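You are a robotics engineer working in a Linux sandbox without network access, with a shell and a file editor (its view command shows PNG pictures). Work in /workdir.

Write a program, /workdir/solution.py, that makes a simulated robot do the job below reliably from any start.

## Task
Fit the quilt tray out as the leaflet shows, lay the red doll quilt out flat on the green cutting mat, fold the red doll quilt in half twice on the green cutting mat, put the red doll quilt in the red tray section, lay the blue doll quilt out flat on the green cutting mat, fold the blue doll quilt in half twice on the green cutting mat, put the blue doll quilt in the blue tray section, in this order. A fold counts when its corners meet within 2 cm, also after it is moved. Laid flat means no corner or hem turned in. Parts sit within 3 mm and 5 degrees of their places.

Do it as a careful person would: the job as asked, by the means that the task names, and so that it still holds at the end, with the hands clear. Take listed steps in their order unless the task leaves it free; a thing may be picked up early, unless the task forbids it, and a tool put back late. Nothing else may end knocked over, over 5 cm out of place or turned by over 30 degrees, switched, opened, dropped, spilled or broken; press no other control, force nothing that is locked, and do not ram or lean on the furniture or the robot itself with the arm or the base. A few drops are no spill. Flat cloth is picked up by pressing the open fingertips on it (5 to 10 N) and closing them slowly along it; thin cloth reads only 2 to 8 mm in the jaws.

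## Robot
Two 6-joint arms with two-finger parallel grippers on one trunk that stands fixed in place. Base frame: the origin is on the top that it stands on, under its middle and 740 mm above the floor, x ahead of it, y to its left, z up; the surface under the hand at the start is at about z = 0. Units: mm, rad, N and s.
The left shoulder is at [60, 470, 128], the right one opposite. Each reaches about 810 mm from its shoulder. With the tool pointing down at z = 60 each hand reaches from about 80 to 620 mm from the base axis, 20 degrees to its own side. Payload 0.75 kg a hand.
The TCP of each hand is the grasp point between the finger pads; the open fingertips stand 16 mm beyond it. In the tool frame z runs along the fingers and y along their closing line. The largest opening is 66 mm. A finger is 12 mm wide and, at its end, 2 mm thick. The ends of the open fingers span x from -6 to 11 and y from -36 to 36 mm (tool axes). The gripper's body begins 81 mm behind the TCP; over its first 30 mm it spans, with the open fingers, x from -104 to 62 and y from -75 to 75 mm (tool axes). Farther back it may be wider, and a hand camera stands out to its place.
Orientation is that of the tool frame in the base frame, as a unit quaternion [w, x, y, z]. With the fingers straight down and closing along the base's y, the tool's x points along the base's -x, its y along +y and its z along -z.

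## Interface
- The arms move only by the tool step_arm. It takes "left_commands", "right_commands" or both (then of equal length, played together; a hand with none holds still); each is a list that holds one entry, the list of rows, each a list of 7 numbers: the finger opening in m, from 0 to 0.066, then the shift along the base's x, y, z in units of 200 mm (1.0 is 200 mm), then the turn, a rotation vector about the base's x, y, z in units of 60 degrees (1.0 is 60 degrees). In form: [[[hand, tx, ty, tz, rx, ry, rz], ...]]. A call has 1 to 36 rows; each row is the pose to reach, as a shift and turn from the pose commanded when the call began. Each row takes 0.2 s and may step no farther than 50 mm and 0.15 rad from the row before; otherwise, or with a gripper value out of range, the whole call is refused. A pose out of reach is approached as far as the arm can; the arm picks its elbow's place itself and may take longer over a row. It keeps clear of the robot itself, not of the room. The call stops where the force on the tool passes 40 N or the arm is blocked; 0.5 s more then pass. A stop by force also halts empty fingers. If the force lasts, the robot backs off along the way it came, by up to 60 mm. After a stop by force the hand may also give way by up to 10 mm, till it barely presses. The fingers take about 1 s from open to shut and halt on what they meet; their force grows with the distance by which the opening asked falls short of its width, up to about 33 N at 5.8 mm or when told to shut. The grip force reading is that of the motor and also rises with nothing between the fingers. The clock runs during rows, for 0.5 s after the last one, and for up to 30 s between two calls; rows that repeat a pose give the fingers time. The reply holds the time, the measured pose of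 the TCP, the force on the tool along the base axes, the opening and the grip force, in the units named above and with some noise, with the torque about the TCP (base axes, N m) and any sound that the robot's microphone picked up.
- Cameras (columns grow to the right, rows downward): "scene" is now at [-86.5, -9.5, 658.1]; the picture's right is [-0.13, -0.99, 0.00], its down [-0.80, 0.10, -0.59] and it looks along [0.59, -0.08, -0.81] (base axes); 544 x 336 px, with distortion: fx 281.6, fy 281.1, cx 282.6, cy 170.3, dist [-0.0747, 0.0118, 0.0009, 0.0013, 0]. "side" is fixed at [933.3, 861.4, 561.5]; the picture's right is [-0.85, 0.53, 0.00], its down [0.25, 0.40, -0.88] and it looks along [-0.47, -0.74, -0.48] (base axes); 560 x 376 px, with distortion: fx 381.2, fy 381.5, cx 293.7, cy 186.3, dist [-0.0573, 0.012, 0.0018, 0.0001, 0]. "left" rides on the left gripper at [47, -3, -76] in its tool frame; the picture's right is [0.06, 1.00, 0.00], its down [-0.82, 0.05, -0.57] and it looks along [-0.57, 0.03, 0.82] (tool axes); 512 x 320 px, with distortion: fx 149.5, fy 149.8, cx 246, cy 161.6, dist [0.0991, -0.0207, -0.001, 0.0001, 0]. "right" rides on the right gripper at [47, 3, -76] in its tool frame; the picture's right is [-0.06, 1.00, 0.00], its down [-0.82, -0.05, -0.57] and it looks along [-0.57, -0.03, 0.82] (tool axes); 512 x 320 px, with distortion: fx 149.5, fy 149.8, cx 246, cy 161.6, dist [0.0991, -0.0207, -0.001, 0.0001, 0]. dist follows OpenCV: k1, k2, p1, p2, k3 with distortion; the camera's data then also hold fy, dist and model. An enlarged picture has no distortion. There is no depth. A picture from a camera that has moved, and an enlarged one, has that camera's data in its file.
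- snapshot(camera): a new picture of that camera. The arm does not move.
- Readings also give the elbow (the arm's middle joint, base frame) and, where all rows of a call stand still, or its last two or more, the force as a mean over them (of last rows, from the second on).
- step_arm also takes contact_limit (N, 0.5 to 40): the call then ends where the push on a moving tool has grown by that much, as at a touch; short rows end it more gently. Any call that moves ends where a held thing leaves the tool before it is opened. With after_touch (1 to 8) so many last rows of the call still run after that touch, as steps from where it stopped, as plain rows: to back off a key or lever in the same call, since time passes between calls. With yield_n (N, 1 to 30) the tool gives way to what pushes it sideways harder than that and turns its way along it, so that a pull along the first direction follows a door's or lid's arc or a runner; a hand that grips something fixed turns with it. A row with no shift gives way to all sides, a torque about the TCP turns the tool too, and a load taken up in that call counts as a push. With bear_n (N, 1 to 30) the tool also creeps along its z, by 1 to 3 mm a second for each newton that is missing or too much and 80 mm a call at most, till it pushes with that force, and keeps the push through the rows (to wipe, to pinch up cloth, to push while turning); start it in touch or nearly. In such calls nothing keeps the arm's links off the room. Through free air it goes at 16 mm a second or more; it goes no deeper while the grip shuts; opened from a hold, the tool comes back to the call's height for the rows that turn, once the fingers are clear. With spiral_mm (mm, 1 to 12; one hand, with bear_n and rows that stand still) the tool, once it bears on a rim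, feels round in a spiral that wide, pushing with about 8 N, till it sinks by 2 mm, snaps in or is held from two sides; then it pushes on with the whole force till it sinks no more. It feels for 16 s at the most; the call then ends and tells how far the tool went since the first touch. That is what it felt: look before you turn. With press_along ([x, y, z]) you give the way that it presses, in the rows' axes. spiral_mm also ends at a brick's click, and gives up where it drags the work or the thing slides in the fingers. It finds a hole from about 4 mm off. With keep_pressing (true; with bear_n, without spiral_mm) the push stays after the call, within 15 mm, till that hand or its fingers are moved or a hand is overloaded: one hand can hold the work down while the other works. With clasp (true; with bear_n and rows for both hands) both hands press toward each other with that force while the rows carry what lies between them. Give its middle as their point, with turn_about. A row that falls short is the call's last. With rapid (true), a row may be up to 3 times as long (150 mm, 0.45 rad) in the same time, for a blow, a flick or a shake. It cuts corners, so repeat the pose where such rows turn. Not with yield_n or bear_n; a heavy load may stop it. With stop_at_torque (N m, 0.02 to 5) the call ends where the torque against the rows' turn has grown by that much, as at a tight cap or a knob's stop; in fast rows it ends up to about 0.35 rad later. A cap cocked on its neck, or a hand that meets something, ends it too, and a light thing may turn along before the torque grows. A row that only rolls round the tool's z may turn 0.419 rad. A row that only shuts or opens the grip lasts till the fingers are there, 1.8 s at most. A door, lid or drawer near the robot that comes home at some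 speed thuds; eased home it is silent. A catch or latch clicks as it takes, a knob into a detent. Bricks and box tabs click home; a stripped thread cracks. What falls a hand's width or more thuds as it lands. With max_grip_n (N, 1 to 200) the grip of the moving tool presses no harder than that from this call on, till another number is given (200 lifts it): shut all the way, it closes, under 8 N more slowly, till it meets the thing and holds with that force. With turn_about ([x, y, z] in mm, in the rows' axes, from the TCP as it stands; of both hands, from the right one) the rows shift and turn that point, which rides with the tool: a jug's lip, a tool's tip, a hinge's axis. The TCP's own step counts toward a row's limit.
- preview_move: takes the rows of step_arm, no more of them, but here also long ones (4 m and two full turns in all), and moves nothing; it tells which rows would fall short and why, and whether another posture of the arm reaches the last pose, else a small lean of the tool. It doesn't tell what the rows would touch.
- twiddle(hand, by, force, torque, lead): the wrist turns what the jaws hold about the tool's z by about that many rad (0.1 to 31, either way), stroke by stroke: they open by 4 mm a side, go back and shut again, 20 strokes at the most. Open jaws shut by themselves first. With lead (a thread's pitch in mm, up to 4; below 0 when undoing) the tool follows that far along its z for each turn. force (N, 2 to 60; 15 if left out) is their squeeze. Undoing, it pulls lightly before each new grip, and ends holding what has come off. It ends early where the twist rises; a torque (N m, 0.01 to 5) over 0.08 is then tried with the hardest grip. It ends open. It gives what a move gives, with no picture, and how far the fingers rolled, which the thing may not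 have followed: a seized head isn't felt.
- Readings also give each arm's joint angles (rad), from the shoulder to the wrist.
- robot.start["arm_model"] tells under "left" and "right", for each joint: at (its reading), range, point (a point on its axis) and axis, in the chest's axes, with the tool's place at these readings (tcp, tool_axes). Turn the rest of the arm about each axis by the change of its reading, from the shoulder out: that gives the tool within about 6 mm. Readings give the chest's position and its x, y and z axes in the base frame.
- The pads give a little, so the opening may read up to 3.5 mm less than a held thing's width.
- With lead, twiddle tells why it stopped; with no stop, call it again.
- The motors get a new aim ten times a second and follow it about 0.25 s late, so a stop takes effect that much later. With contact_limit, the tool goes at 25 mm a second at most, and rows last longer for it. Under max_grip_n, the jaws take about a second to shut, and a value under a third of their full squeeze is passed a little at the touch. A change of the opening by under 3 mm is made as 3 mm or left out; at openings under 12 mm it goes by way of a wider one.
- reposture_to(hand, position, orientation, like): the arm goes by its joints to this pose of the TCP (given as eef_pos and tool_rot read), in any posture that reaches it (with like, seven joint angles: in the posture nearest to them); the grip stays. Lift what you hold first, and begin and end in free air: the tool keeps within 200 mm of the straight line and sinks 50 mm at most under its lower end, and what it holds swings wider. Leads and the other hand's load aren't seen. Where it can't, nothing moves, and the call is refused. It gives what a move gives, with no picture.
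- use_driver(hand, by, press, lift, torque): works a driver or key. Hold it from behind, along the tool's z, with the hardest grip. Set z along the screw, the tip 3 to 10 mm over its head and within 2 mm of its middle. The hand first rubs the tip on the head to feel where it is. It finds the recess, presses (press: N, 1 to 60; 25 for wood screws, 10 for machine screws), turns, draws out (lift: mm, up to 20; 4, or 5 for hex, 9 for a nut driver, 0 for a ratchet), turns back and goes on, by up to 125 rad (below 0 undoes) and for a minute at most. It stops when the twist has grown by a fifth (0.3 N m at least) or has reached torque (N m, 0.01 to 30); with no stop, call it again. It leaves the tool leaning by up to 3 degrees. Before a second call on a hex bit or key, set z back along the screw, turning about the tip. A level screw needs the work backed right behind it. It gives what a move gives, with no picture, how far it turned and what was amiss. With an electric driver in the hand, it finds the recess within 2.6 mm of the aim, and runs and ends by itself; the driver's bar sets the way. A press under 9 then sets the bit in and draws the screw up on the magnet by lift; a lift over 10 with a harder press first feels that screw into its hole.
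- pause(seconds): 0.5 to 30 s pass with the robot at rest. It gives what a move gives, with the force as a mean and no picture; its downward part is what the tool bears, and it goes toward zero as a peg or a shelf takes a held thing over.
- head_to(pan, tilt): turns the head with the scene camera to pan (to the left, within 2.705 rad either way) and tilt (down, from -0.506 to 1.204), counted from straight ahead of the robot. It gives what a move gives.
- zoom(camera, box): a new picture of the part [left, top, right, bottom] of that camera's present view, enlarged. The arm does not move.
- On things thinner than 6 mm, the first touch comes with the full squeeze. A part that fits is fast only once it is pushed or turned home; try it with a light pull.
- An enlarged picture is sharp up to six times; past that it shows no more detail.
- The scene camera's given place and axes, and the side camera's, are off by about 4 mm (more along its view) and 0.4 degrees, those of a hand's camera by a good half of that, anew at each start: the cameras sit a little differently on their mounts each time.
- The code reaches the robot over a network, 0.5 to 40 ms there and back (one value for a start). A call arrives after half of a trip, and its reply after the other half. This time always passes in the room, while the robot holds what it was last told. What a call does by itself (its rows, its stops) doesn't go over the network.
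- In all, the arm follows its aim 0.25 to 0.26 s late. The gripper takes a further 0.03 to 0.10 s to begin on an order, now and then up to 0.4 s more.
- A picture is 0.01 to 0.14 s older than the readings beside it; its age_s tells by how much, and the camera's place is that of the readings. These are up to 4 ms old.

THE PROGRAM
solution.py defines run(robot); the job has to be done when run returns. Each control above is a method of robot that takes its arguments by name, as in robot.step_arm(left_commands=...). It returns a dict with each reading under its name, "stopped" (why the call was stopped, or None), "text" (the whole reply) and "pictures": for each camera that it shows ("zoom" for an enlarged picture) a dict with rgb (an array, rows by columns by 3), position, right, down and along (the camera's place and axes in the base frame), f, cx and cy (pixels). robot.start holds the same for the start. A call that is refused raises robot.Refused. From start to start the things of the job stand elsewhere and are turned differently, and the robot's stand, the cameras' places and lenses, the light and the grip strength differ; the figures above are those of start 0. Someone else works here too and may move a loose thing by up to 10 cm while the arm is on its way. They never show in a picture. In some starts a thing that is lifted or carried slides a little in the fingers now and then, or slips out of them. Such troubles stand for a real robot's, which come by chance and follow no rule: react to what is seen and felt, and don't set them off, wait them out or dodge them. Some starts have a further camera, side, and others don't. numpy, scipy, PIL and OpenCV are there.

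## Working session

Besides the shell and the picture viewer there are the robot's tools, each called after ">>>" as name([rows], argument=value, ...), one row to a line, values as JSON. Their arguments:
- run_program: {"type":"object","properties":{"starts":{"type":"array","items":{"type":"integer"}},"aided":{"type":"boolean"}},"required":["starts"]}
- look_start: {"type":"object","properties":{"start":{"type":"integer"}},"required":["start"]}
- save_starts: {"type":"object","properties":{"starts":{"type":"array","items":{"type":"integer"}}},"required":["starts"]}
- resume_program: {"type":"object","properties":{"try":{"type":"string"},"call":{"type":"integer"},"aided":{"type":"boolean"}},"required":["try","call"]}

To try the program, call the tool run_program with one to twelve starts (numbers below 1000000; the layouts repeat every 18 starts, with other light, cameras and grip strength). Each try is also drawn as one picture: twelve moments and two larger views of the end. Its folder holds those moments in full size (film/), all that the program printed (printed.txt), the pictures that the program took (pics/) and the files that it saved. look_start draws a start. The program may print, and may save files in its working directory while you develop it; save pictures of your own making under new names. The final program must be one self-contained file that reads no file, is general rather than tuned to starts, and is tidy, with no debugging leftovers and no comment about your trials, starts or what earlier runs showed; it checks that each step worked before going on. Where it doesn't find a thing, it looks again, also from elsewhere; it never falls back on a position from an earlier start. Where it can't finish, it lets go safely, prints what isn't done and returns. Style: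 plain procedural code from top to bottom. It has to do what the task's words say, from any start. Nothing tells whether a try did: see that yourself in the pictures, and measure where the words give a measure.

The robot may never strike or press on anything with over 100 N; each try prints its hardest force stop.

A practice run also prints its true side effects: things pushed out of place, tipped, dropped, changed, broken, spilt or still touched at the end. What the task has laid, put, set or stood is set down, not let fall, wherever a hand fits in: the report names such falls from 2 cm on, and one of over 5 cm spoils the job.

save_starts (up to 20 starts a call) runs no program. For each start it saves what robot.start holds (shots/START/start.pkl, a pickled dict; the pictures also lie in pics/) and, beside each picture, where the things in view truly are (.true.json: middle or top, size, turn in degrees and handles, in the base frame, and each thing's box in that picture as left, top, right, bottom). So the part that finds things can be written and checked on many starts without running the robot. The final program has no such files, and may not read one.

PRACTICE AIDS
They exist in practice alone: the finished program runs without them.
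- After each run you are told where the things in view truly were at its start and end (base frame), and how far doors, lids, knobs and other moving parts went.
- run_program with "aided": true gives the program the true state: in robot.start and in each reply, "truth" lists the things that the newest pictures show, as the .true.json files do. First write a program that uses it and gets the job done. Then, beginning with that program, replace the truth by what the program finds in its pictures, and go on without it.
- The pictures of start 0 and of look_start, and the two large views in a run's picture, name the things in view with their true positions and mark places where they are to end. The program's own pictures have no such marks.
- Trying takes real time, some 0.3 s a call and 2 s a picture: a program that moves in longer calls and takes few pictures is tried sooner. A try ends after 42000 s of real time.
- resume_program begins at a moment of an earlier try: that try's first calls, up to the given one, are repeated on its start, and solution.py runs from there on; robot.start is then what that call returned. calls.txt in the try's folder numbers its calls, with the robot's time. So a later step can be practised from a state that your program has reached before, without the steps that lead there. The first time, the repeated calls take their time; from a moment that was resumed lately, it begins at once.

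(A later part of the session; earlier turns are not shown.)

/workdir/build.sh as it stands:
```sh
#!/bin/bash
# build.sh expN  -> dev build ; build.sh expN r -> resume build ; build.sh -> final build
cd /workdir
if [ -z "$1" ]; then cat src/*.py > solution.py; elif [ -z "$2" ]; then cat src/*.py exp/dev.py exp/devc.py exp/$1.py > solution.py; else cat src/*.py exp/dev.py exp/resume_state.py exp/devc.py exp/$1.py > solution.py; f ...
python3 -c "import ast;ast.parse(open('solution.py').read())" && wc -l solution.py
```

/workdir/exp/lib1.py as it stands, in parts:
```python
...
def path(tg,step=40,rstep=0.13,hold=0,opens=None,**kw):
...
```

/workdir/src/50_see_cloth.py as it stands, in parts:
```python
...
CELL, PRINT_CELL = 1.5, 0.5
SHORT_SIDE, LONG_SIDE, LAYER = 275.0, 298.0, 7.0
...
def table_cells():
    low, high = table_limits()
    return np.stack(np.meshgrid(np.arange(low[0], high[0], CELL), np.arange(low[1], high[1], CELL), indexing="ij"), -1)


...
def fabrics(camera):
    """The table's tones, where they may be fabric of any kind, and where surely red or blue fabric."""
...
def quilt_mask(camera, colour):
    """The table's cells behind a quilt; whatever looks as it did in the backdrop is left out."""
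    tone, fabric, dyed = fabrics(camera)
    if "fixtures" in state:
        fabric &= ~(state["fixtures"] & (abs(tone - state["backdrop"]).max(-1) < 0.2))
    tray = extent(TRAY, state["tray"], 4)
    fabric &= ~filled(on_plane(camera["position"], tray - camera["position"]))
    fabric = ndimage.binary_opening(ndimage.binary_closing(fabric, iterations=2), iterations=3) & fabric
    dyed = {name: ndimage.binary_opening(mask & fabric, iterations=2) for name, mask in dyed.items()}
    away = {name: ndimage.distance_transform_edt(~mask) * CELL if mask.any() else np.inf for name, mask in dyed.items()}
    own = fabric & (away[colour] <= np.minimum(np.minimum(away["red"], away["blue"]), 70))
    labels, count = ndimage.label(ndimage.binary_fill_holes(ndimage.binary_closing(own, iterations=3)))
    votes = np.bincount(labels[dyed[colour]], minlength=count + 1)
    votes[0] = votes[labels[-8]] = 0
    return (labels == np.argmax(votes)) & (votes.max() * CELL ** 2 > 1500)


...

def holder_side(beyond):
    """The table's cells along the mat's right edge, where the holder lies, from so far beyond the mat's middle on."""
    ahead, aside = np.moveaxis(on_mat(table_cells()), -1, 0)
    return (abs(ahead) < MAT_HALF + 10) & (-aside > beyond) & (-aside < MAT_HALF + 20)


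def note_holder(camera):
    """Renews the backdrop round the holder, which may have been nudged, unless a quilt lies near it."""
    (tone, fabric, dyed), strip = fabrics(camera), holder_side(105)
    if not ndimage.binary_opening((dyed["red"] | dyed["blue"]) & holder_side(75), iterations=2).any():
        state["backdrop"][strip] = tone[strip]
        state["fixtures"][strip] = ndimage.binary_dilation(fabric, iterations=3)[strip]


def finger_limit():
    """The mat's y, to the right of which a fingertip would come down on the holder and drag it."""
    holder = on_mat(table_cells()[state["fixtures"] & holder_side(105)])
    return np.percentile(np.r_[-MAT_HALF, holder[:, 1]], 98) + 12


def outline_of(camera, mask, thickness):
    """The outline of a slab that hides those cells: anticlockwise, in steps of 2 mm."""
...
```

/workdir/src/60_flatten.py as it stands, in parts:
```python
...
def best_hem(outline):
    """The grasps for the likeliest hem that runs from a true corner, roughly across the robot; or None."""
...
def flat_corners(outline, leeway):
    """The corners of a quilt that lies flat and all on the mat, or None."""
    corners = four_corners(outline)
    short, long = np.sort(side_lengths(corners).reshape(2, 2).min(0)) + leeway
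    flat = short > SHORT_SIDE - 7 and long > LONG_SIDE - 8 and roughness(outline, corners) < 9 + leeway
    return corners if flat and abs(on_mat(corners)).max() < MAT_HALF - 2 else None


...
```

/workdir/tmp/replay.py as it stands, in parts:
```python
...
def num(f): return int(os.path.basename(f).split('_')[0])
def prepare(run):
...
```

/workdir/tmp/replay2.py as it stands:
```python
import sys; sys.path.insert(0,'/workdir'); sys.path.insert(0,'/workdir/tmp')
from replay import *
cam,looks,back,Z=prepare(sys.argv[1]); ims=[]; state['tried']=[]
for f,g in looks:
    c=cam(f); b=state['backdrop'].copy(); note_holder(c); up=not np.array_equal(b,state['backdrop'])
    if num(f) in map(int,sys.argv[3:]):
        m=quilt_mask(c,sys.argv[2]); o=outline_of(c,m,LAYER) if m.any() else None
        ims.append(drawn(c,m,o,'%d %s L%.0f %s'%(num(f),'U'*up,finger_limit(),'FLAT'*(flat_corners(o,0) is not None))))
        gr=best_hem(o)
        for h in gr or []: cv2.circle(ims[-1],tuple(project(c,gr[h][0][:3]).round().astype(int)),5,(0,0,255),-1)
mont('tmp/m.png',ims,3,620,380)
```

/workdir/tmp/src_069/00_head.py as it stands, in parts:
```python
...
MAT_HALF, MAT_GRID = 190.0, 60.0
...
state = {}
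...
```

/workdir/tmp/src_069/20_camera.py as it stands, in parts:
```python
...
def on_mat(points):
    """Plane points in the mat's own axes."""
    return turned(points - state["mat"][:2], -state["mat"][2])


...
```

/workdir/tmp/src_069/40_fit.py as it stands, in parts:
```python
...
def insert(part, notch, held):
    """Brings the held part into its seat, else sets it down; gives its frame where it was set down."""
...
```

```bash
cd /workdir; time python3 tmp/replay2.py runs/063_start83 red 257; cp tmp/m.png tmp/m83.png; ls runs/063_start83/pics | sort -n | sed -n 1,200p | tr '\n' ' '
```

```text
000_left.json 000_left.png 000_right.json 000_right.png 000_scene.json 000_scene.png 000_side.json 000_side.png 002_scene.json 002_scene.png 003_zoom.json 003_zoom.png 005_left.json 005_left.png 008_left.json 008_left.png 010_left.json 010_left.png 013_left.json 013_left.png 015_left.json 015_left.png 018_left.json 018_left.png 022_right.json 022_right.png 024_right.json 024_right.png 027_right.json 027_right.png 029_right.json 029_right.png 032_right.json 032_right.png 034_right.json 034_right.png 037_zoom.json 037_zoom.png 038_scene.json 038_scene.png 039_zoom.json 039_zoom.png 040_zoom.json 040_zoom.png 043_zoom.json 043_zoom.png 051_zoom.json 051_zoom.png 052_zoom.json 052_zoom.png 053_right.json 053_right.png 059_zoom.json 059_zoom.png 060_zoom.json 060_zoom.png 068_zoom.json 068_zoom.png 069_zoom.json 069_zoom.png 070_zoom.json 070_zoom.png 073_zoom.json 073_zoom.png 081_zoom.json 081_zoom.png 082_zoom.json 082_zoom.png 083_right.json 083_right.png 088_zoom.json 088_zoom.png 089_zoom.json 089_zoom.png 090_right.json 090_right.png 097_zoom.json 097_zoom.png 098_zoom.json 098_zoom.png 099_zoom.json 099_zoom.png 102_zoom.json 102_zoom.png 109_zoom.json 109_zoom.png 110_zoom.json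 110_zoom.png 111_right.json 111_right.png 117_zoom.json 117_zoom.png 118_zoom.json 118_zoom.png 119_right.json 119_right.png 126_zoom.json 126_zoom.png 127_zoom.json 127_zoom.png 128_zoom.json 128_zoom.png 131_zoom.json 131_zoom.png 138_zoom.json 138_zoom.png 139_zoom.json 139_zoom.png 140_right.json 140_right.png 145_zoom.json 145_zoom.png 146_zoom.json 146_zoom.png 147_right.json 147_right.png 149_zoom.json 149_zoom.png 150_zoom.json 150_zoom.png 151_right.json 151_right.png 158_zoom.json 158_zoom.png 159_zoom.json 159_zoom.png 161_zoom.json 161_zoom.png 162_zoom.json 162_zoom.png 163_zoom.json 163_zoom.png 166_zoom.json 166_zoom.png 177_zoom.json 177_zoom.png 178_zoom.json 178_zoom.png 181_zoom.json 181_zoom.png 199_zoom.json 199_zoom.png 200_zoom.json 200_zoom.png 202_zoom.json 202_zoom.png 218_zoom.json 218_zoom.png 220_zoom.json 220_zoom.png 234_zoom.json 234_zoom.png 235_zoom.json 235_zoom.png 236_zoom.json 236_zoom.png 237_zoom.json 237_zoom.png 239_zoom.json 239_zoom.png 246_zoom.json 246_zoom.png 251_zoom.json 251_zoom.png 255_zoom.json 255_zoom.png 256_zoom.json 256_zoom.png 257_zoom.json 257_zoom.png 259_zoom.json 259_zoom.png 273_zoom.json 273_zoom.png 274_zoom.json 274_zoom.png 275_zoom.json 275_zoom.png 276_zoom.json 276_zoom.png 278_zoom.json 278_zoom.png 285_zoom.json 285_zoom.png 290_zoom.json 290_zoom.png 294_zoom.json 294_zoom.png 295_zoom.json 295_zoom.png 296_zoom.json 296_zoom.png 298_zoom.json 298_zoom.png 305_zoom.json 305_zoom.png 307_zoom.json 307_zoom.png 312_zoom.json 312_zoom.png 
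real	0m3.814s
user	0m3.478s
sys	0m0.507s
```

View /workdir/tmp/lim.png

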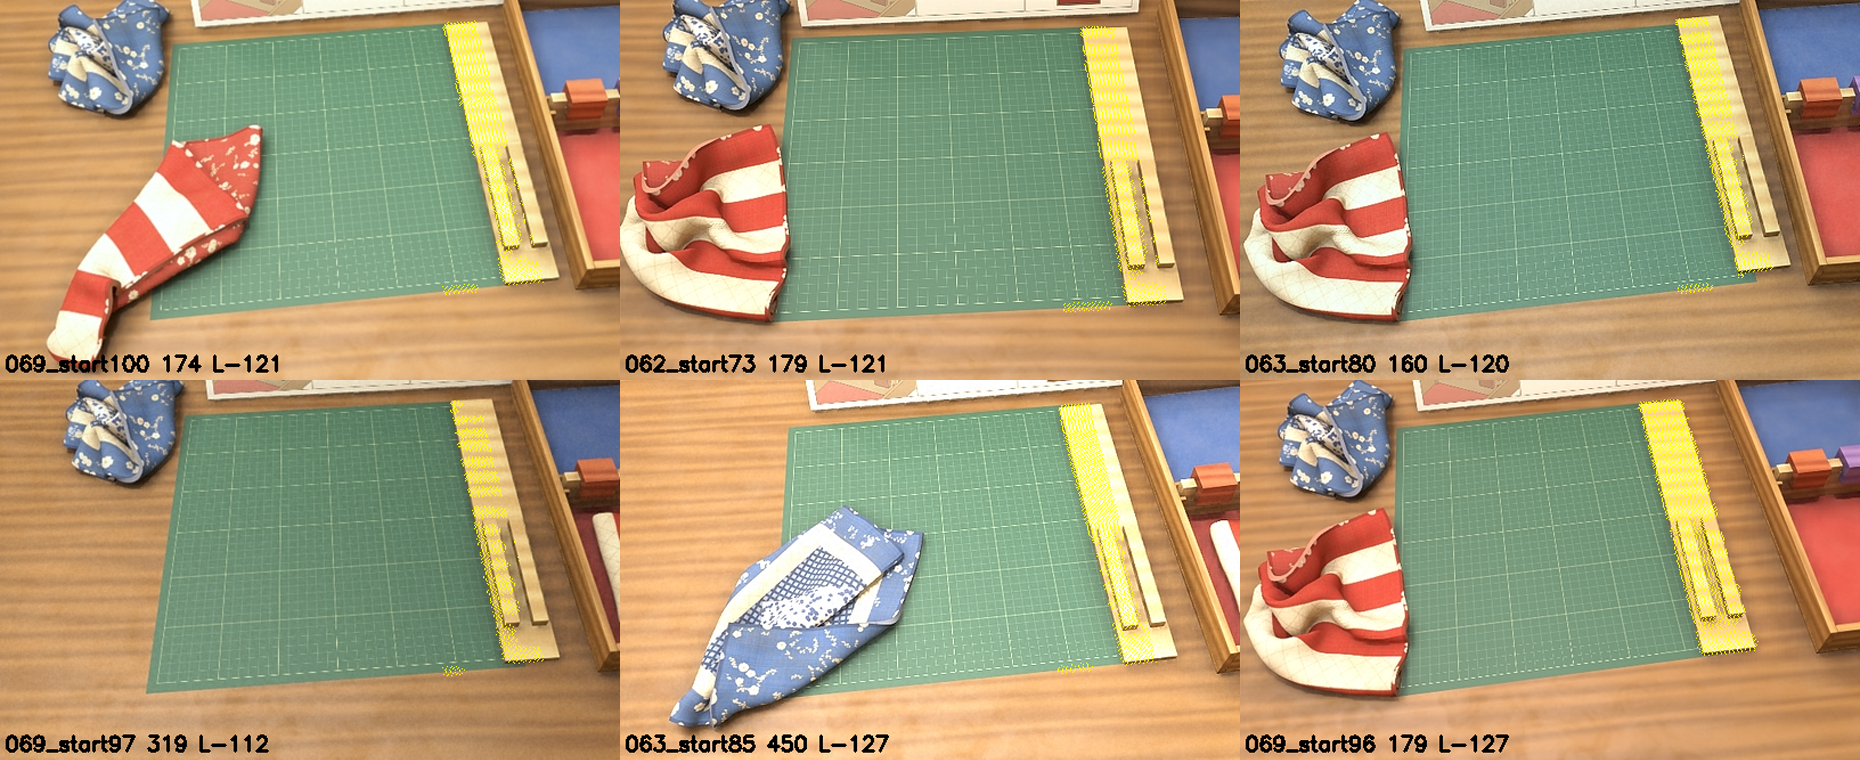

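View /workdir/tmp/m83.png

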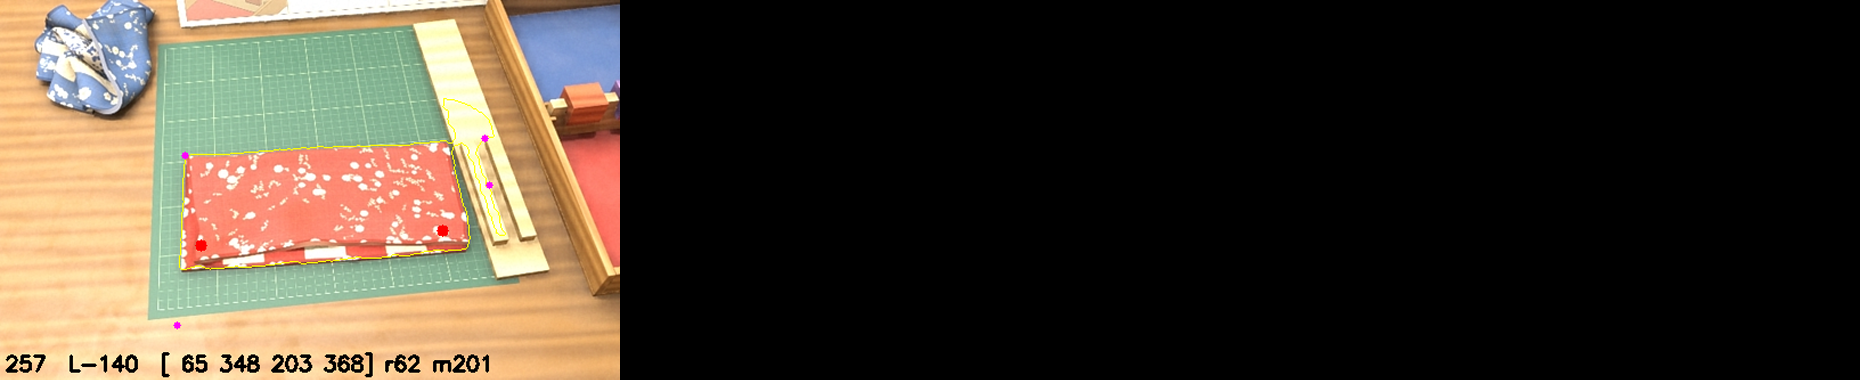

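```bash
cd /workdir; cat src/90_main.py; grep -n '"fixtures"\|"backdrop"' src/*.py exp/dev.py exp/devc.py | cut -c1-160; cat src/70_fold.py src/80_stow.py
```

```text
# ---------------------------------------------------------------- the job

def fold_and_put_away(colour):
    """Starts afresh from a flat quilt whenever a step comes out badly, and is a little less strict each time."""
    for limit in np.linspace(13.5, 20.0, 16):
        if fold_twice(colour, lay_flat(colour), limit) and put_away(colour):
            return
    raise Unfinished(f"the {colour} quilt did not stay neatly folded")


def let_go_safely():
    """Lowers whatever the hands hold till it rests, lets go of it and takes them clear."""
    held = holding([hand for hand in HANDS if state["opening"][hand] == 0])
    if held:
        move({hand: raised(where(hand), 10 - where(hand)[2]) for hand in held}, step=8, contact_limit=10)
        let_go(held, WIDE_OPEN)
    park()


def run(robot):
    begin(robot)
    to_do = ["fit out the tray", "fold and put away the red quilt", "fold and put away the blue quilt"]
    try:
        calibrate()
        fit_out_tray()
        note_backdrop()
        to_do.pop(0)
        for colour in ("red", "blue"):
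            fold_and_put_away(colour)
            to_do.pop(0)
    except (Unfinished, robot.Refused) as trouble:
        print(f"Stopped: {trouble}. Not done: {'; '.join(to_do)}.")
        let_go_safely()
    else:
        print("The tray is fitted out, and both quilts lie folded in their sections.")
src/50_see_cloth.py:45:    if "fixtures" in state:
src/50_see_cloth.py:46:        fabric &= ~(state["fixtures"] & (abs(tone - state["backdrop"]).max(-1) < 0.2))
src/50_see_cloth.py:66:    state["backdrop"], fabric, _ = fabrics(camera)
src/50_see_cloth.py:68:    state["fixtures"] = ndimage.binary_dilation(fabric & ~quilts, iterations=3) & ~quilts
src/50_see_cloth.py:81:        state["backdrop"][strip] = tone[strip]
src/50_see_cloth.py:82:        state["fixtures"][strip] = ndimage.binary_dilation(fabric, iterations=3)[strip]
src/50_see_cloth.py:87:    holder = on_mat(table_cells()[state["fixtures"] & holder_side(105)])
src/50_see_cloth.py:123:    known = ndimage.binary_dilation(mask | fabrics(before)[2][colour] | state["fixtures"], iterations=5)

# ---------------------------------------------------------------- folding

HEM_BITE, HEM_INSET, END_BITE, END_INSET = 40.0, 22.0, 32.0, 60.0
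# The fingers stop so far short of the lower hem, since the cloth that they hold unrolls when they let go.
HEM_SHORT = {"left": 32.5, "right": 33.0}
# The upper layer ends up inside the second fold and creeps out at both ends, so it is laid to the right.
HEM_ASIDE = 8.6
# How far the upper left, upper right and topmost corner creep till the quilt lies in the tray.
CREEP = np.array([[3.3, -21.6], [-1.6, -6.0], [-1.4, 0.6]])
# The way over of the strip's end: share of the way, and height as a share of it.
ARC = ((0.03, 0.09), (0.12, 0.22), (0.3, 0.35), (0.5, 0.39), (0.7, 0.33), (0.88, 0.19), (0.97, 0.08), (1, 0))
# Where on the mat a quilt of two and of four layers is worked on, and the bearing of its far end there.
WORK_PLACE = {2: ((-22, 46), 0.61), 4: ((-70, 100), np.pi / 2)}


def lower_corners(colour, guess):
    """The left and right end of a hem that lies on the mat near a guess, while the rest is held up.

    None where it isn't seen whole, as with a corner tucked under.
    """
    hem, away = guess.mean(0), turned(unit(guess[0] - guess[1]), -np.pi / 2)
    camera = zoom("scene", square_around(hem + 40 * away, 190))
    depth = (table_cells() - hem) @ away
    mask = largest(quilt_mask(camera, colour) & (depth < 90))
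    if mask.sum() * CELL ** 2 < 6000:
        return None
    outline = outline_of(camera, largest(mask & (depth < np.percentile(depth[mask], 5) + 65)), LAYER)
    ends = turned(four_corners(turned(outline, -bearing(away))), bearing(away))[[3, 0]]
    blunt = np.linalg.norm(outline[:, None] - ends, axis=2).min(0).max()
    wider = np.linalg.norm(ends[0] - ends[1]) - np.linalg.norm(guess[0] - guess[1])
    return ends if max(blunt, abs(wider)) < 10.5 else None


def let_fall_toward(away):
    """Opens both hands while their lower fingers stay in place, and draws them out."""
    commands, openings = {}, np.linspace(0, 36, 8)
    for hand in HANDS:
        closing = tool_axes(where(hand))[:, 1]
        closing = closing * np.sign(closing[:2] @ away)
        poses = [where(hand) + np.r_[closing * width / 2, 0, 0, 0] for width in openings]
        commands[hand + "_commands"] = [rows_with(openings, hand, poses)]
        state["opening"][hand] = openings[-1]
    call("step_arm", **commands)
    draw_back(HANDS)


def fold_by_hem(colour, corners):
    """Hangs a flat quilt from its near hem, lays its lower half down away from the robot and the upper half back on it.

    Gives the left and right end of the lower hem, or None where that failed.
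    """
    (away, leftward), near = axes_of(corners), dict(zip(HANDS, corners[[3, 0]]))
    held = pinch({hand: (np.r_[near[hand] + HEM_BITE * away - SIDE[hand] * HEM_INSET * leftward, 0,
                               bearing(-SIDE[hand] * leftward), 0, 0], away) for hand in HANDS}, HEM_BITE + 12)
    insets, width = [(where(hand)[:2] - near[hand]) @ leftward for hand in HANDS], span()
    if not lift_hem(held):
        return None
    drop, half = SHORT_SIDE - HEM_BITE - 2, SHORT_SIDE / 2 - HEM_BITE - 2
    hem = state["mat"][:2] + [-85 - SHORT_SIDE / 4, 20]

    def station(x, z, tilt):
        return facing(hem + [x, width / 2], hem + [x, -width / 2], z, tilt)

    carry([station(10, 200, 0), station(-7, drop + 25, -0.2)], rest=3)
    way = ((23, drop - 8, -0.3), (85, drop - 30, -0.3), (130, 0.68 * drop, -0.3), (SHORT_SIDE / 2 + 18, half + 8, -0.2))
    carry([station(*place) for place in way], step=22)
    guess = hem + np.array([[0, LONG_SIDE / 2], [0, -LONG_SIDE / 2]])
    seen = lower_corners(colour, guess)
    lower = guess if seen is None else seen
    leftward = unit(lower[0] - lower[1])
    away = turned(leftward, -np.pi / 2)
    ends = [end + (inset - HEM_ASIDE) * leftward + HEM_SHORT[hand] * away
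            for hand, end, inset in zip(HANDS, lower, insets)]
    way = ((1.0, 0.95, 0), (0.55, 0.8, 0.2), (0.22, 0.55, 0.3), (0.07, 0.3, 0.71))
    carry([facing(*(ends + share * half * away), height * half, tilt) for share, height, tilt in way], step=15)
    for _ in range(2):
        carry([facing(*ends, 20.0, 0.7)], step=5, rest=1)
    kept = len(holding(HANDS)) == 2
    let_fall_toward(away)
    state["let go at"] = hem + SHORT_SIDE * away
    return seen if kept else None


def folded_corners(colour, layers):
    """The corners of a neatly folded quilt's outline, or None; its near end is the one toward the robot's right."""
    outline = quilt_outline(colour, 8 + 4 * layers)
    if outline is None:
        return None
    along = (WORK_PLACE[2][1] + WORK_PLACE[4][1]) / 2
    corners = turned(four_corners(turned(outline, -along)), along)
    depth, width = side_lengths(corners).reshape(2, 2).mean(0)
    least, most = (SHORT_SIDE - 15, LONG_SIDE + 24) if layers == 2 else (120, 178)
    return corners if least < depth < most and 120 < width < 170 and roughness(outline, corners) < 18 else None


def come_down_on(colour, layers, press):
    """Slides a folded quilt to its work place and presses on it there; gives its corners, or None if it isn't neat."""
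    place, along = WORK_PLACE[layers]
    for _ in range(6):
        corners = folded_corners(colour, layers)
        if corners is None:
            break
        goal, turn = state["mat"][:2] + place, along - bearing(axes_of(corners)[0])
        if np.linalg.norm(goal - corners.mean(0)) > 20 or abs(turn) > 0.15:
            slide(corners, layers, goal, turn)
        elif press(corners):
            return corners
    return None


def tilted(point, away, tilt):
    """The left hand's pose that closes along a way and tilts along it; it leans aside as its reach needs."""
    for aside in np.arange(0, 0.9, 0.03):
        pose = np.r_[point, bearing(away) - np.pi / 2, tilt * away + aside * turned(away, -np.pi / 2)]
        if wrist_distance("left", pose) < WRIST_REACH:
            break
    return pose


def end_grasp(corners):
    away, leftward = axes_of(corners)
    scoop = tilted(at_height(corners[2] - END_INSET * leftward - END_BITE * away, 0), away, -0.45)
    return {"left": (scoop + np.r_[0, 0, 0, 0, 0.45 * away], -away)}


def press_far_end(corners):
    return press_open(end_grasp(corners), END_BITE + 15, 10.0, 4.5)


def fold_by_end(colour, corners):
    """Scoops up the once folded quilt's far end, on which the left hand presses, and lays it on the near end.

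    Gives the lower corner at the open side, or None where that failed.
    """
    away, leftward = axes_of(corners)
    close_on(end_grasp(corners), END_BITE + 15, 10.0)
    if gap("left") < 3.5:
        let_go(["left"], 40.0)
        return None
    start = where("left")[:3]
    inset = (corners[2] - start[:2]) @ leftward
    short = END_BITE if gap("left") > 5.5 else END_BITE - 11

    def arc(corner):
        end = at_height(corner - inset * leftward + short * away, 27.0)
        return [tilted(start + share * (end - start) + height * np.linalg.norm(end - start) * UP, away,
                       np.interp(share, (0, 0.3, 1), (-0.45, 0, 0.35))) for share, height in ARC]

    move({"left": arc(corners[3])[:4]}, step=20)
    seen = lower_corners(colour, corners[[3, 0]])
    lower = corners[3] if seen is None else seen[0]
    way = arc(lower)
    move({"left": [*way[4:-1], raised(way[-1], 9)]}, step=20)
    for _ in range(2):
        move({"left": way[-1]}, step=4, rest=1)
    kept = holding(["left"])
    let_go(["left"], 26.0)
    return lower if kept else None


def corner_spread(left, right, end=None):
    """How far apart the four corners will end at the most, from their offsets after the first and the second fold."""
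    top = np.zeros(2) if end is None else 0.75 * end[::-1] + CREEP[2]
    return pdist([np.zeros(2), right + CREEP[1], top + left + CREEP[0], top]).max()


def fold_twice(colour, corners, limit):
    """Folds a flat quilt in half twice; tells whether its corners will stay within a limit of each other."""
    away, leftward = axes_of(corners)
    prints = [corner_print(corners[3], np.array([away, -leftward])),
              corner_print(corners[0], np.array([away, leftward]))]
    far_print = corner_print(corners[2], np.array([-leftward, -away]))
    lower = fold_by_hem(colour, corners)
    if lower is None:
        return False
    leftward = unit(lower[0] - lower[1])
    offsets = [corner_offset(known, end, np.array([turned(leftward, -np.pi / 2), -SIDE[hand] * leftward]), 2 * LAYER)
               for hand, known, end in zip(HANDS, prints, lower)]
    corners = come_down_on(colour, 2, press_far_end) if corner_spread(*offsets) < limit else None
    lower = None if corners is None else fold_by_end(colour, corners)
    if lower is None:
        return False
    return corner_spread(*offsets, corner_offset(far_print, lower, axes_of(corners) * [[1], [-1]], 3 * LAYER)) < limit

# ---------------------------------------------------------------- putting a quilt away

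SECTION = {"red": -103.0, "blue": 103.0}
SHOVEL_LEAN, SHOVEL_DEPTH = 1.03, 40.0
# The way in over the tray's left wall: distance from the tray's middle line, height and lean.
WAY_IN = ((137, 240, 0.5), (124, 178, 0.5), (92, 150, 0.55), (58, 118, 0.6), (27, 82, 0.6), (0, 50, 0.58),
          (-24, 30, 0.55), (-38, 22, 0.52))


def hold_down(corners):
    away = axes_of(corners)[0]
    state["opening"]["left"] = 40.0
    return press_on({"left": np.r_[corners[[0, 3]].mean(0) + 86 * away, 24, bearing(away) - np.pi, -0.35 * away]}, 4.0)


def shovelling(tip, inward, opening, lean):
    """The pose whose lower fingertip is at a point, with the hand leaning along its closing line."""
    middle = tip + opening / 2 * np.r_[inward * np.cos(lean), np.sin(lean)]
    return np.r_[middle, bearing(inward) - np.pi / 2, inward * lean]


def shovel(edge, inward):
    """Slides the right hand's lower finger under an edge that is held down, and shuts the fingers on it."""
    state["opening"]["right"] = WIDE_OPEN
    start = shovelling(at_height(edge - 14 * inward, -4), inward, WIDE_OPEN, SHOVEL_LEAN)
    press_on({"right": start}, 1.5, check=False)
    tip = at_height(edge + SHOVEL_DEPTH * inward, where("right")[2] - start[2] - 4)
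    goal = shovelling(tip, inward, WIDE_OPEN, SHOVEL_LEAN)
    for _ in range(3):
        short = (goal - where("right"))[:2] @ inward
        if short > 3:
            move({"right": where("right") + np.r_[short * inward, 0, 0, 0, 0]}, step=4, rest=1)
    lag, openings = where("right") - goal, np.r_[np.linspace(WIDE_OPEN, 0, 12), 0]
    shut_along({"right": [lag + shovelling(tip + (WIDE_OPEN - opening) / 11 * UP, inward, opening,
                                           np.interp(opening, (0, WIDE_OPEN), (0.85, SHOVEL_LEAN)))
                          for opening in openings]}, openings)


def clamp_open_end(corners):
    """Takes the open end of the folded quilt that the left hand holds down; tells whether that got its four layers."""
    shovel(corners[[0, 3]].mean(0), axes_of(corners)[0])
    clamped = 9.0 < gap("right") < 13.5
    if not clamped:
        let_go(["right"], 46.0)
    move({"left": raised(where("left"), 60)}, step=15)
    park(["left"])
    return clamped


def draw_into_section(colour, corners):
    """Lifts the clamped quilt and draws it, taut, into its section; tells whether it was set down there."""
    (away, leftward), now = axes_of(corners), where("right")
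    along = SECTION[colour] + 7 - (now[:2] - corners.mean(0)) @ leftward
    move({"right": [np.r_[now[:2] + ahead * away, z, now[3], lean * away]
                    for ahead, z, lean in ((5, 40, 0.8), (20, 100, 0.6), (30, 160, 0.5), (10, 240, 0.5))]}, step=20)
    for _ in range(4):
        if not holding(["right"]):
            grip(["right"], WIDE_OPEN)
            return False
        find_tray()
        tray = state["tray"]
        way = [np.r_[placed(tray, [along, across, z]), yaw_of(tray), lean * tray[:2, 1]] for across, z, lean in WAY_IN]
        if miss("right", way[0]) < 12:
            break
        move({"right": way[0]}, step=20, rest=3)
    move({"right": way[1:]}, step=14, rest=1)
    arrived = gap("right") > 7.5 and miss("right", way[-1]) < 20
    let_go(["right"], 46.0)
    return arrived


def lies_in_section(colour, known):
    """Whether a quilt's top layer, with its known print, lies flat in its section, and nothing on the walls."""
    park()
    find_tray()
    tray = state["tray"]
    cells = np.stack(np.mgrid[31:204:4.0, -102:103:4.0], -1)
    walls = (cells[..., 0] == 199) | (abs(cells[..., 1]) == 102)
    on_walls = np.any(list(tray_dyes(cells * [np.sign(SECTION[colour]), 1], 50.0).values()), 0) & walls
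    middle = placed(tray, [SECTION[colour], -5, FLOOR + 4 * LAYER])
    camera = zoom("scene", square_around(middle, 110, middle[2]))
    found = find_print(camera, known, middle[:2], np.array([tray[:2, 1], -tray[:2, 0]]), middle[2], MIDDLE_PATCH)
    return found is not None and on_walls.sum() < 4


def put_away(colour):
    """Puts a twice folded quilt in its section and tells whether it lies well; if not, it is left on the table."""
    corners = come_down_on(colour, 4, hold_down)
    if corners is None or not clamp_open_end(corners):
        return False
    known = print_at(state["last look"][0], corners.mean(0), axes_of(corners), 4 * LAYER, MIDDLE_PATCH)
    if draw_into_section(colour, corners) and lies_in_section(colour, known):
        return True
    for _ in range(3):
        if not fetch_from_tray(colour):
            break
    return False
```

```bash
cd /workdir; cp -r src tmp/src_pre073; python3 - <<'EOF'
p='src/50_see_cloth.py'; s=open(p).read()
s=s.replace('''    """The table's cells behind a quilt; whatever looks as it did in the backdrop is left out."""
    tone, fabric, dyed = fabrics(camera)
    if "fixtures" in state:
        fabric &= ~(state["fixtures"] & (abs(tone - state["backdrop"]).max(-1) < 0.2))
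''','''    """The table's cells behind a quilt; whatever looks as it did in a backdrop is left out."""
    tone, fabric, dyed = fabrics(camera)
    for backdrop, fixtures in state.get("backdrops", {}).values():
        fabric &= ~(fixtures & (abs(tone - backdrop).max(-1) < 0.2))
''')
s=s.replace('''    state["backdrop"], fabric, _ = fabrics(camera)
    quilts = ndimage.binary_dilation(quilt_mask(camera, "red") | quilt_mask(camera, "blue"), iterations=3)
    state["fixtures"] = ndimage.binary_dilation(fabric & ~quilts, iterations=3) & ~quilts
''','''    tone, fabric, _ = fabrics(camera)
    quilts = ndimage.binary_dilation(quilt_mask(camera, "red") | quilt_mask(camera, "blue"), iterations=3)
    fixtures = ndimage.binary_dilation(fabric & ~quilts, iterations=3) & ~quilts
    state["backdrops"] = {"table": (tone, fixtures), "holder": (tone, fixtures)}
''')
s=s.replace('''def holder_side(beyond):
    """The table's cells along the mat's right edge, where the holder lies, from so far beyond the mat's middle on."""
    ahead, aside = np.moveaxis(on_mat(table_cells()), -1, 0)
    return (abs(ahead) < MAT_HALF + 10) & (-aside > beyond) & (-aside < MAT_HALF + 20)
''','''def holder_side(beyond, reach=MAT_HALF + 10):
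    """The table's cells along the mat's right edge, where the holder lies, from so far beyond the mat's middle on."""
    ahead, aside = np.moveaxis(on_mat(table_cells()), -1, 0)
    return (abs(ahead) < reach) & (-aside > beyond) & (-aside < MAT_HALF + 20)
''')
s=s.replace('''    """Renews the backdrop round the holder, which may have been nudged, unless a quilt lies near it."""
    (tone, fabric, dyed), strip = fabrics(camera), holder_side(105)
    if not ndimage.binary_opening((dyed["red"] | dyed["blue"]) & holder_side(75), iterations=2).any():
        state["backdrop"][strip] = tone[strip]
        state["fixtures"][strip] = ndimage.binary_dilation(fabric, iterations=3)[strip]
''','''    """Renews the holder's backdrop, since it may have been nudged, unless a quilt lies near it."""
    tone, fabric, dyed = fabrics(camera)
    if not ndimage.binary_opening((dyed["red"] | dyed["blue"]) & holder_side(75), iterations=2).any():
        state["backdrops"]["holder"] = tone, ndimage.binary_dilation(fabric, iterations=3) & holder_side(105)
''')
s=s.replace('''on_mat(table_cells()[state["fixtures"] & holder_side(105)])''','''on_mat(table_cells()[state["backdrops"]["holder"][1] & holder_side(105, MAT_HALF - 20)])''')
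s=s.replace('''    known = ndimage.binary_dilation(mask | fabrics(before)[2][colour] | state["fixtures"], iterations=5)
''','''    fixtures = np.any([cells for _, cells in state["backdrops"].values()], 0)
    known = ndimage.binary_dilation(mask | fabrics(before)[2][colour] | fixtures, iterations=5)
''')
open(p,'w').write(s)
EOF
diff src/50_see_cloth.py tmp/src_pre073/50_see_cloth.py | head -70; sed -n 1,30p lib.py; grep -n "def begin" -A12 src/10_arm.py
cat > tmp/regress.py <<'EOF'
import sys; sys.path.insert(0,'/workdir'); sys.path.insert(0,'/workdir/tmp')
from replay import *
import lib,copy
for run in sorted(sum((glob.glob(a) for a in sys.argv[1:]),[])):
    if '84' in run or '90' in run: continue
    cam,looks,back,Z=prepare(run); state['tried']=[]
    old=dict(state['backdrops']); new=dict(old)
    diffs=[];lims=[];ref=0;ups=0;fl=[]
    for f,g in looks:
        c=cam(f); state['backdrops']=new; b=new['holder']; note_holder(c); ups+=b is not new['holder']; lims.append(finger_limit())
        best=None
        for col in ('red','blue'):
            m=quilt_mask(c,col)
            if m.any() and (best is None or (m&(abs(on_mat(table_cells())).max(-1)<190)).sum()>best[0]): best=((m&(abs(on_mat(table_cells())).max(-1)<190)).sum(),col,m)
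        if best is None: continue
        _,col,m=best; o=outline_of(c,m,LAYER); h1=best_hem(o)
        fl_=lib.finger_limit; lib.finger_limit=lambda:-999; h0=best_hem(o); lib.finger_limit=fl_
        ref+=(h0 is not None) and (h1 is None or not np.allclose(h0['right'][0],h1['right'][0]))
        state['backdrops']=old; m0=quilt_mask(c,col); d=(m^m0).sum()*CELL**2
        if d>60: diffs.append((num(f),int((m&~m0).sum()*CELL**2),int((m0&~m).sum()*CELL**2)))
        a,b=flat_corners(outline_of(c,m0,LAYER),0) is not None if m0.any() else False,flat_corners(o,0) is not None
        if a!=b: fl.append((num(f),a,b))
    print(run[5:],len(looks),'updates',ups,'limit %.0f..%.0f'%(min(lims),max(lims)),'refused',ref,'mask +/-',diffs[:6],'flat',fl,flush=True)
EOF
nproc
```

```text
43c43
<     """The table's cells behind a quilt; whatever looks as it did in a backdrop is left out."""
---
>     """The table's cells behind a quilt; whatever looks as it did in the backdrop is left out."""
45,46c45,46
<     for backdrop, fixtures in state.get("backdrops", {}).values():
<         fabric &= ~(fixtures & (abs(tone - backdrop).max(-1) < 0.2))
---
>     if "fixtures" in state:
>         fabric &= ~(state["fixtures"] & (abs(tone - state["backdrop"]).max(-1) < 0.2))
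66c66
<     tone, fabric, _ = fabrics(camera)
---
>     state["backdrop"], fabric, _ = fabrics(camera)
68,69c68
<     fixtures = ndimage.binary_dilation(fabric & ~quilts, iterations=3) & ~quilts
<     state["backdrops"] = {"table": (tone, fixtures), "holder": (tone, fixtures)}
---
>     state["fixtures"] = ndimage.binary_dilation(fabric & ~quilts, iterations=3) & ~quilts
72c71
< def holder_side(beyond, reach=MAT_HALF + 10):
---
> def holder_side(beyond):
75c74
<     return (abs(ahead) < reach) & (-aside > beyond) & (-aside < MAT_HALF + 20)
---
>     return (abs(ahead) < MAT_HALF + 10) & (-aside > beyond) & (-aside < MAT_HALF + 20)
79,80c78,79
<     """Renews the holder's backdrop, since it may have been nudged, unless a quilt lies near it."""
<     tone, fabric, dyed = fabrics(camera)
---
>     """Renews the backdrop round the holder, which may have been nudged, unless a quilt lies near it."""
>     (tone, fabric, dyed), strip = fabrics(camera), holder_side(105)
82c81,82
<         state["backdrops"]["holder"] = tone, ndimage.binary_dilation(fabric, iterations=3) & holder_side(105)
---
>         state["backdrop"][strip] = tone[strip]
>         state["fixtures"][strip] = ndimage.binary_dilation(fabric, iterations=3)[strip]
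87c87
<     holder = on_mat(table_cells()[state["backdrops"]["holder"][1] & holder_side(105, MAT_HALF - 20)])
---
>     holder = on_mat(table_cells()[state["fixtures"] & holder_side(105)])
123,124c123
<     fixtures = np.any([cells for _, cells in state["backdrops"].values()], 0)
<     known = ndimage.binary_dilation(mask | fabrics(before)[2][colour] | fixtures, iterations=5)
---
>     known = ndimage.binary_dilation(mask | fabrics(before)[2][colour] | state["fixtures"], iterations=5)
# offline access to the sources
import glob,pickle,json,os,sys
for _f in sorted(glob.glob('/workdir/src/[0-8]*.py')): exec(compile(open(_f).read(),_f,'exec'))
np.set_printoptions(precision=2,suppress=True,linewidth=200)
from mont import mont
def loadpic(f):
    c=json.load(open(f[:-4]+'.json')); c={k:(np.array(v) if isinstance(v,list) else v) for k,v in c.items()}
    c['rgb']=cv2.imread(f)[:,:,::-1].copy(); return c
def loadrun(run):
    D=pickle.load(open(run+'/log.pkl','rb'))
    F=[f for f in sorted(glob.glob(run+'/pics/*.png'),key=lambda f:int(os.path.basename(f).split('_')[0])) if '/000_' not in f]
    F=F[len(F)-len(D['cams']):]
    for f,c in zip(F,D['cams']): c['file']=f
    return D
def camof(c): return {**c['cam'],'rgb':cv2.imread(c['file'])[:,:,::-1].copy()}
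2
```

```bash
cd /workdir; export OMP_NUM_THREADS=1 OPENBLAS_NUM_THREADS=1; (timeout 560 python3 tmp/regress.py 'runs/069_*' > tmp/reg1.txt 2>&1 &) ; timeout 560 python3 tmp/regress.py 'runs/063_*' 'runs/062_start73' > tmp/reg2.txt 2>&1; sleep 20; cat tmp/reg1.txt tmp/reg2.txt
```

```text
069_start100 63 updates 17 limit -155..-155 refused 0 mask +/- [] flat []
069_start89 82 updates 23 limit -141..-139 refused 1 mask +/- [] flat []
069_start91 54 updates 10 limit -156..-156 refused 1 mask +/- [] flat []
069_start92 75 updates 21 limit -145..-143 refused 1 mask +/- [] flat []
069_start93 45 updates 13 limit -146..-146 refused 0 mask +/- [] flat []
069_start94 71 updates 30 limit -148..-94 refused 6 mask +/- [(601, 0, 10485), (635, 0, 9024), (698, 0, 3440), (715, 0, 11259), (731, 0, 8255), (760, 0, 4232)] flat [(601, False, True), (635, False, True), (698, False, True), (731, False, True), (777, False, True)]
069_start95 45 updates 14 limit -155..-154 refused 1 mask +/- [] flat []
069_start96 41 updates 12 limit -128..-127 refused 1 mask +/- [(256, 0, 69), (644, 0, 297)] flat []
069_start97 18 updates 6 limit -156..-156 refused 0 mask +/- [] flat []
062_start73 18 updates 6 limit -154..-154 refused 0 mask +/- [] flat []
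063_start77 51 updates 20 limit -160..-156 refused 0 mask +/- [] flat []
063_start78 41 updates 13 limit -137..-137 refused 0 mask +/- [] flat []
063_start79 23 updates 9 limit -156..-156 refused 0 mask +/- [] flat []
063_start80 29 updates 11 limit -157..-150 refused 1 mask +/- [] flat []
063_start81 30 updates 10 limit -144..-143 refused 0 mask +/- [] flat []
063_start82 23 updates 8 limit -156..-155 refused 0 mask +/- [] flat []
063_start83 29 updates 10 limit -140..-138 refused 1 mask +/- [] flat []
063_start85 23 updates 8 limit -157..-157 refused 0 mask +/- [] flat []
063_start86 30 updates 9 limit -155..-155 refused 0 mask +/- [] flat []
063_start87 71 updates 15 limit -135..-135 refused 2 mask +/- [] flat []
063_start88 75 updates 16 limit -143..-143 refused 1 mask +/- [] flat []
```

```bash
cd /workdir; cat tmp/reg1.txt | tail -3; ./build.sh; awk 'length>120{print FILENAME": "FNR}' solution.py; python3 - <<'EOF'
import ast,re
src=open('/workdir/solution.py').read(); t=ast.parse(src)
names=[]
for n in t.body:
    if isinstance(n,(ast.FunctionDef,ast.ClassDef)): names.append(n.name)
    if isinstance(n,ast.Assign):
        for x in ast.walk(n.targets[0]):
            if isinstance(x,ast.Name): names.append(x.id)
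print('unused',[n for n in names if len(re.findall(r'\b'+n+r'\b',src))<2])
print('dups',[n for n in set(names) if names.count(n)>1])
EOF
grep -n 'open(\|pickle\|"fixtures"\|"backdrop"' solution.py | grep -v press_open; cp solution.py tmp/final_073.py; rm -rf tmp/src_073; cp -r src tmp/src_073
```

```text
069_start97 18 updates 6 limit -156..-156 refused 0 mask +/- [] flat []
069_start98 45 updates 10 limit -156..-155 refused 0 mask +/- [] flat []
069_start99 33 updates 8 limit -142..-141 refused 1 mask +/- [] flat []
2035 solution.py
unused []
dups []
```

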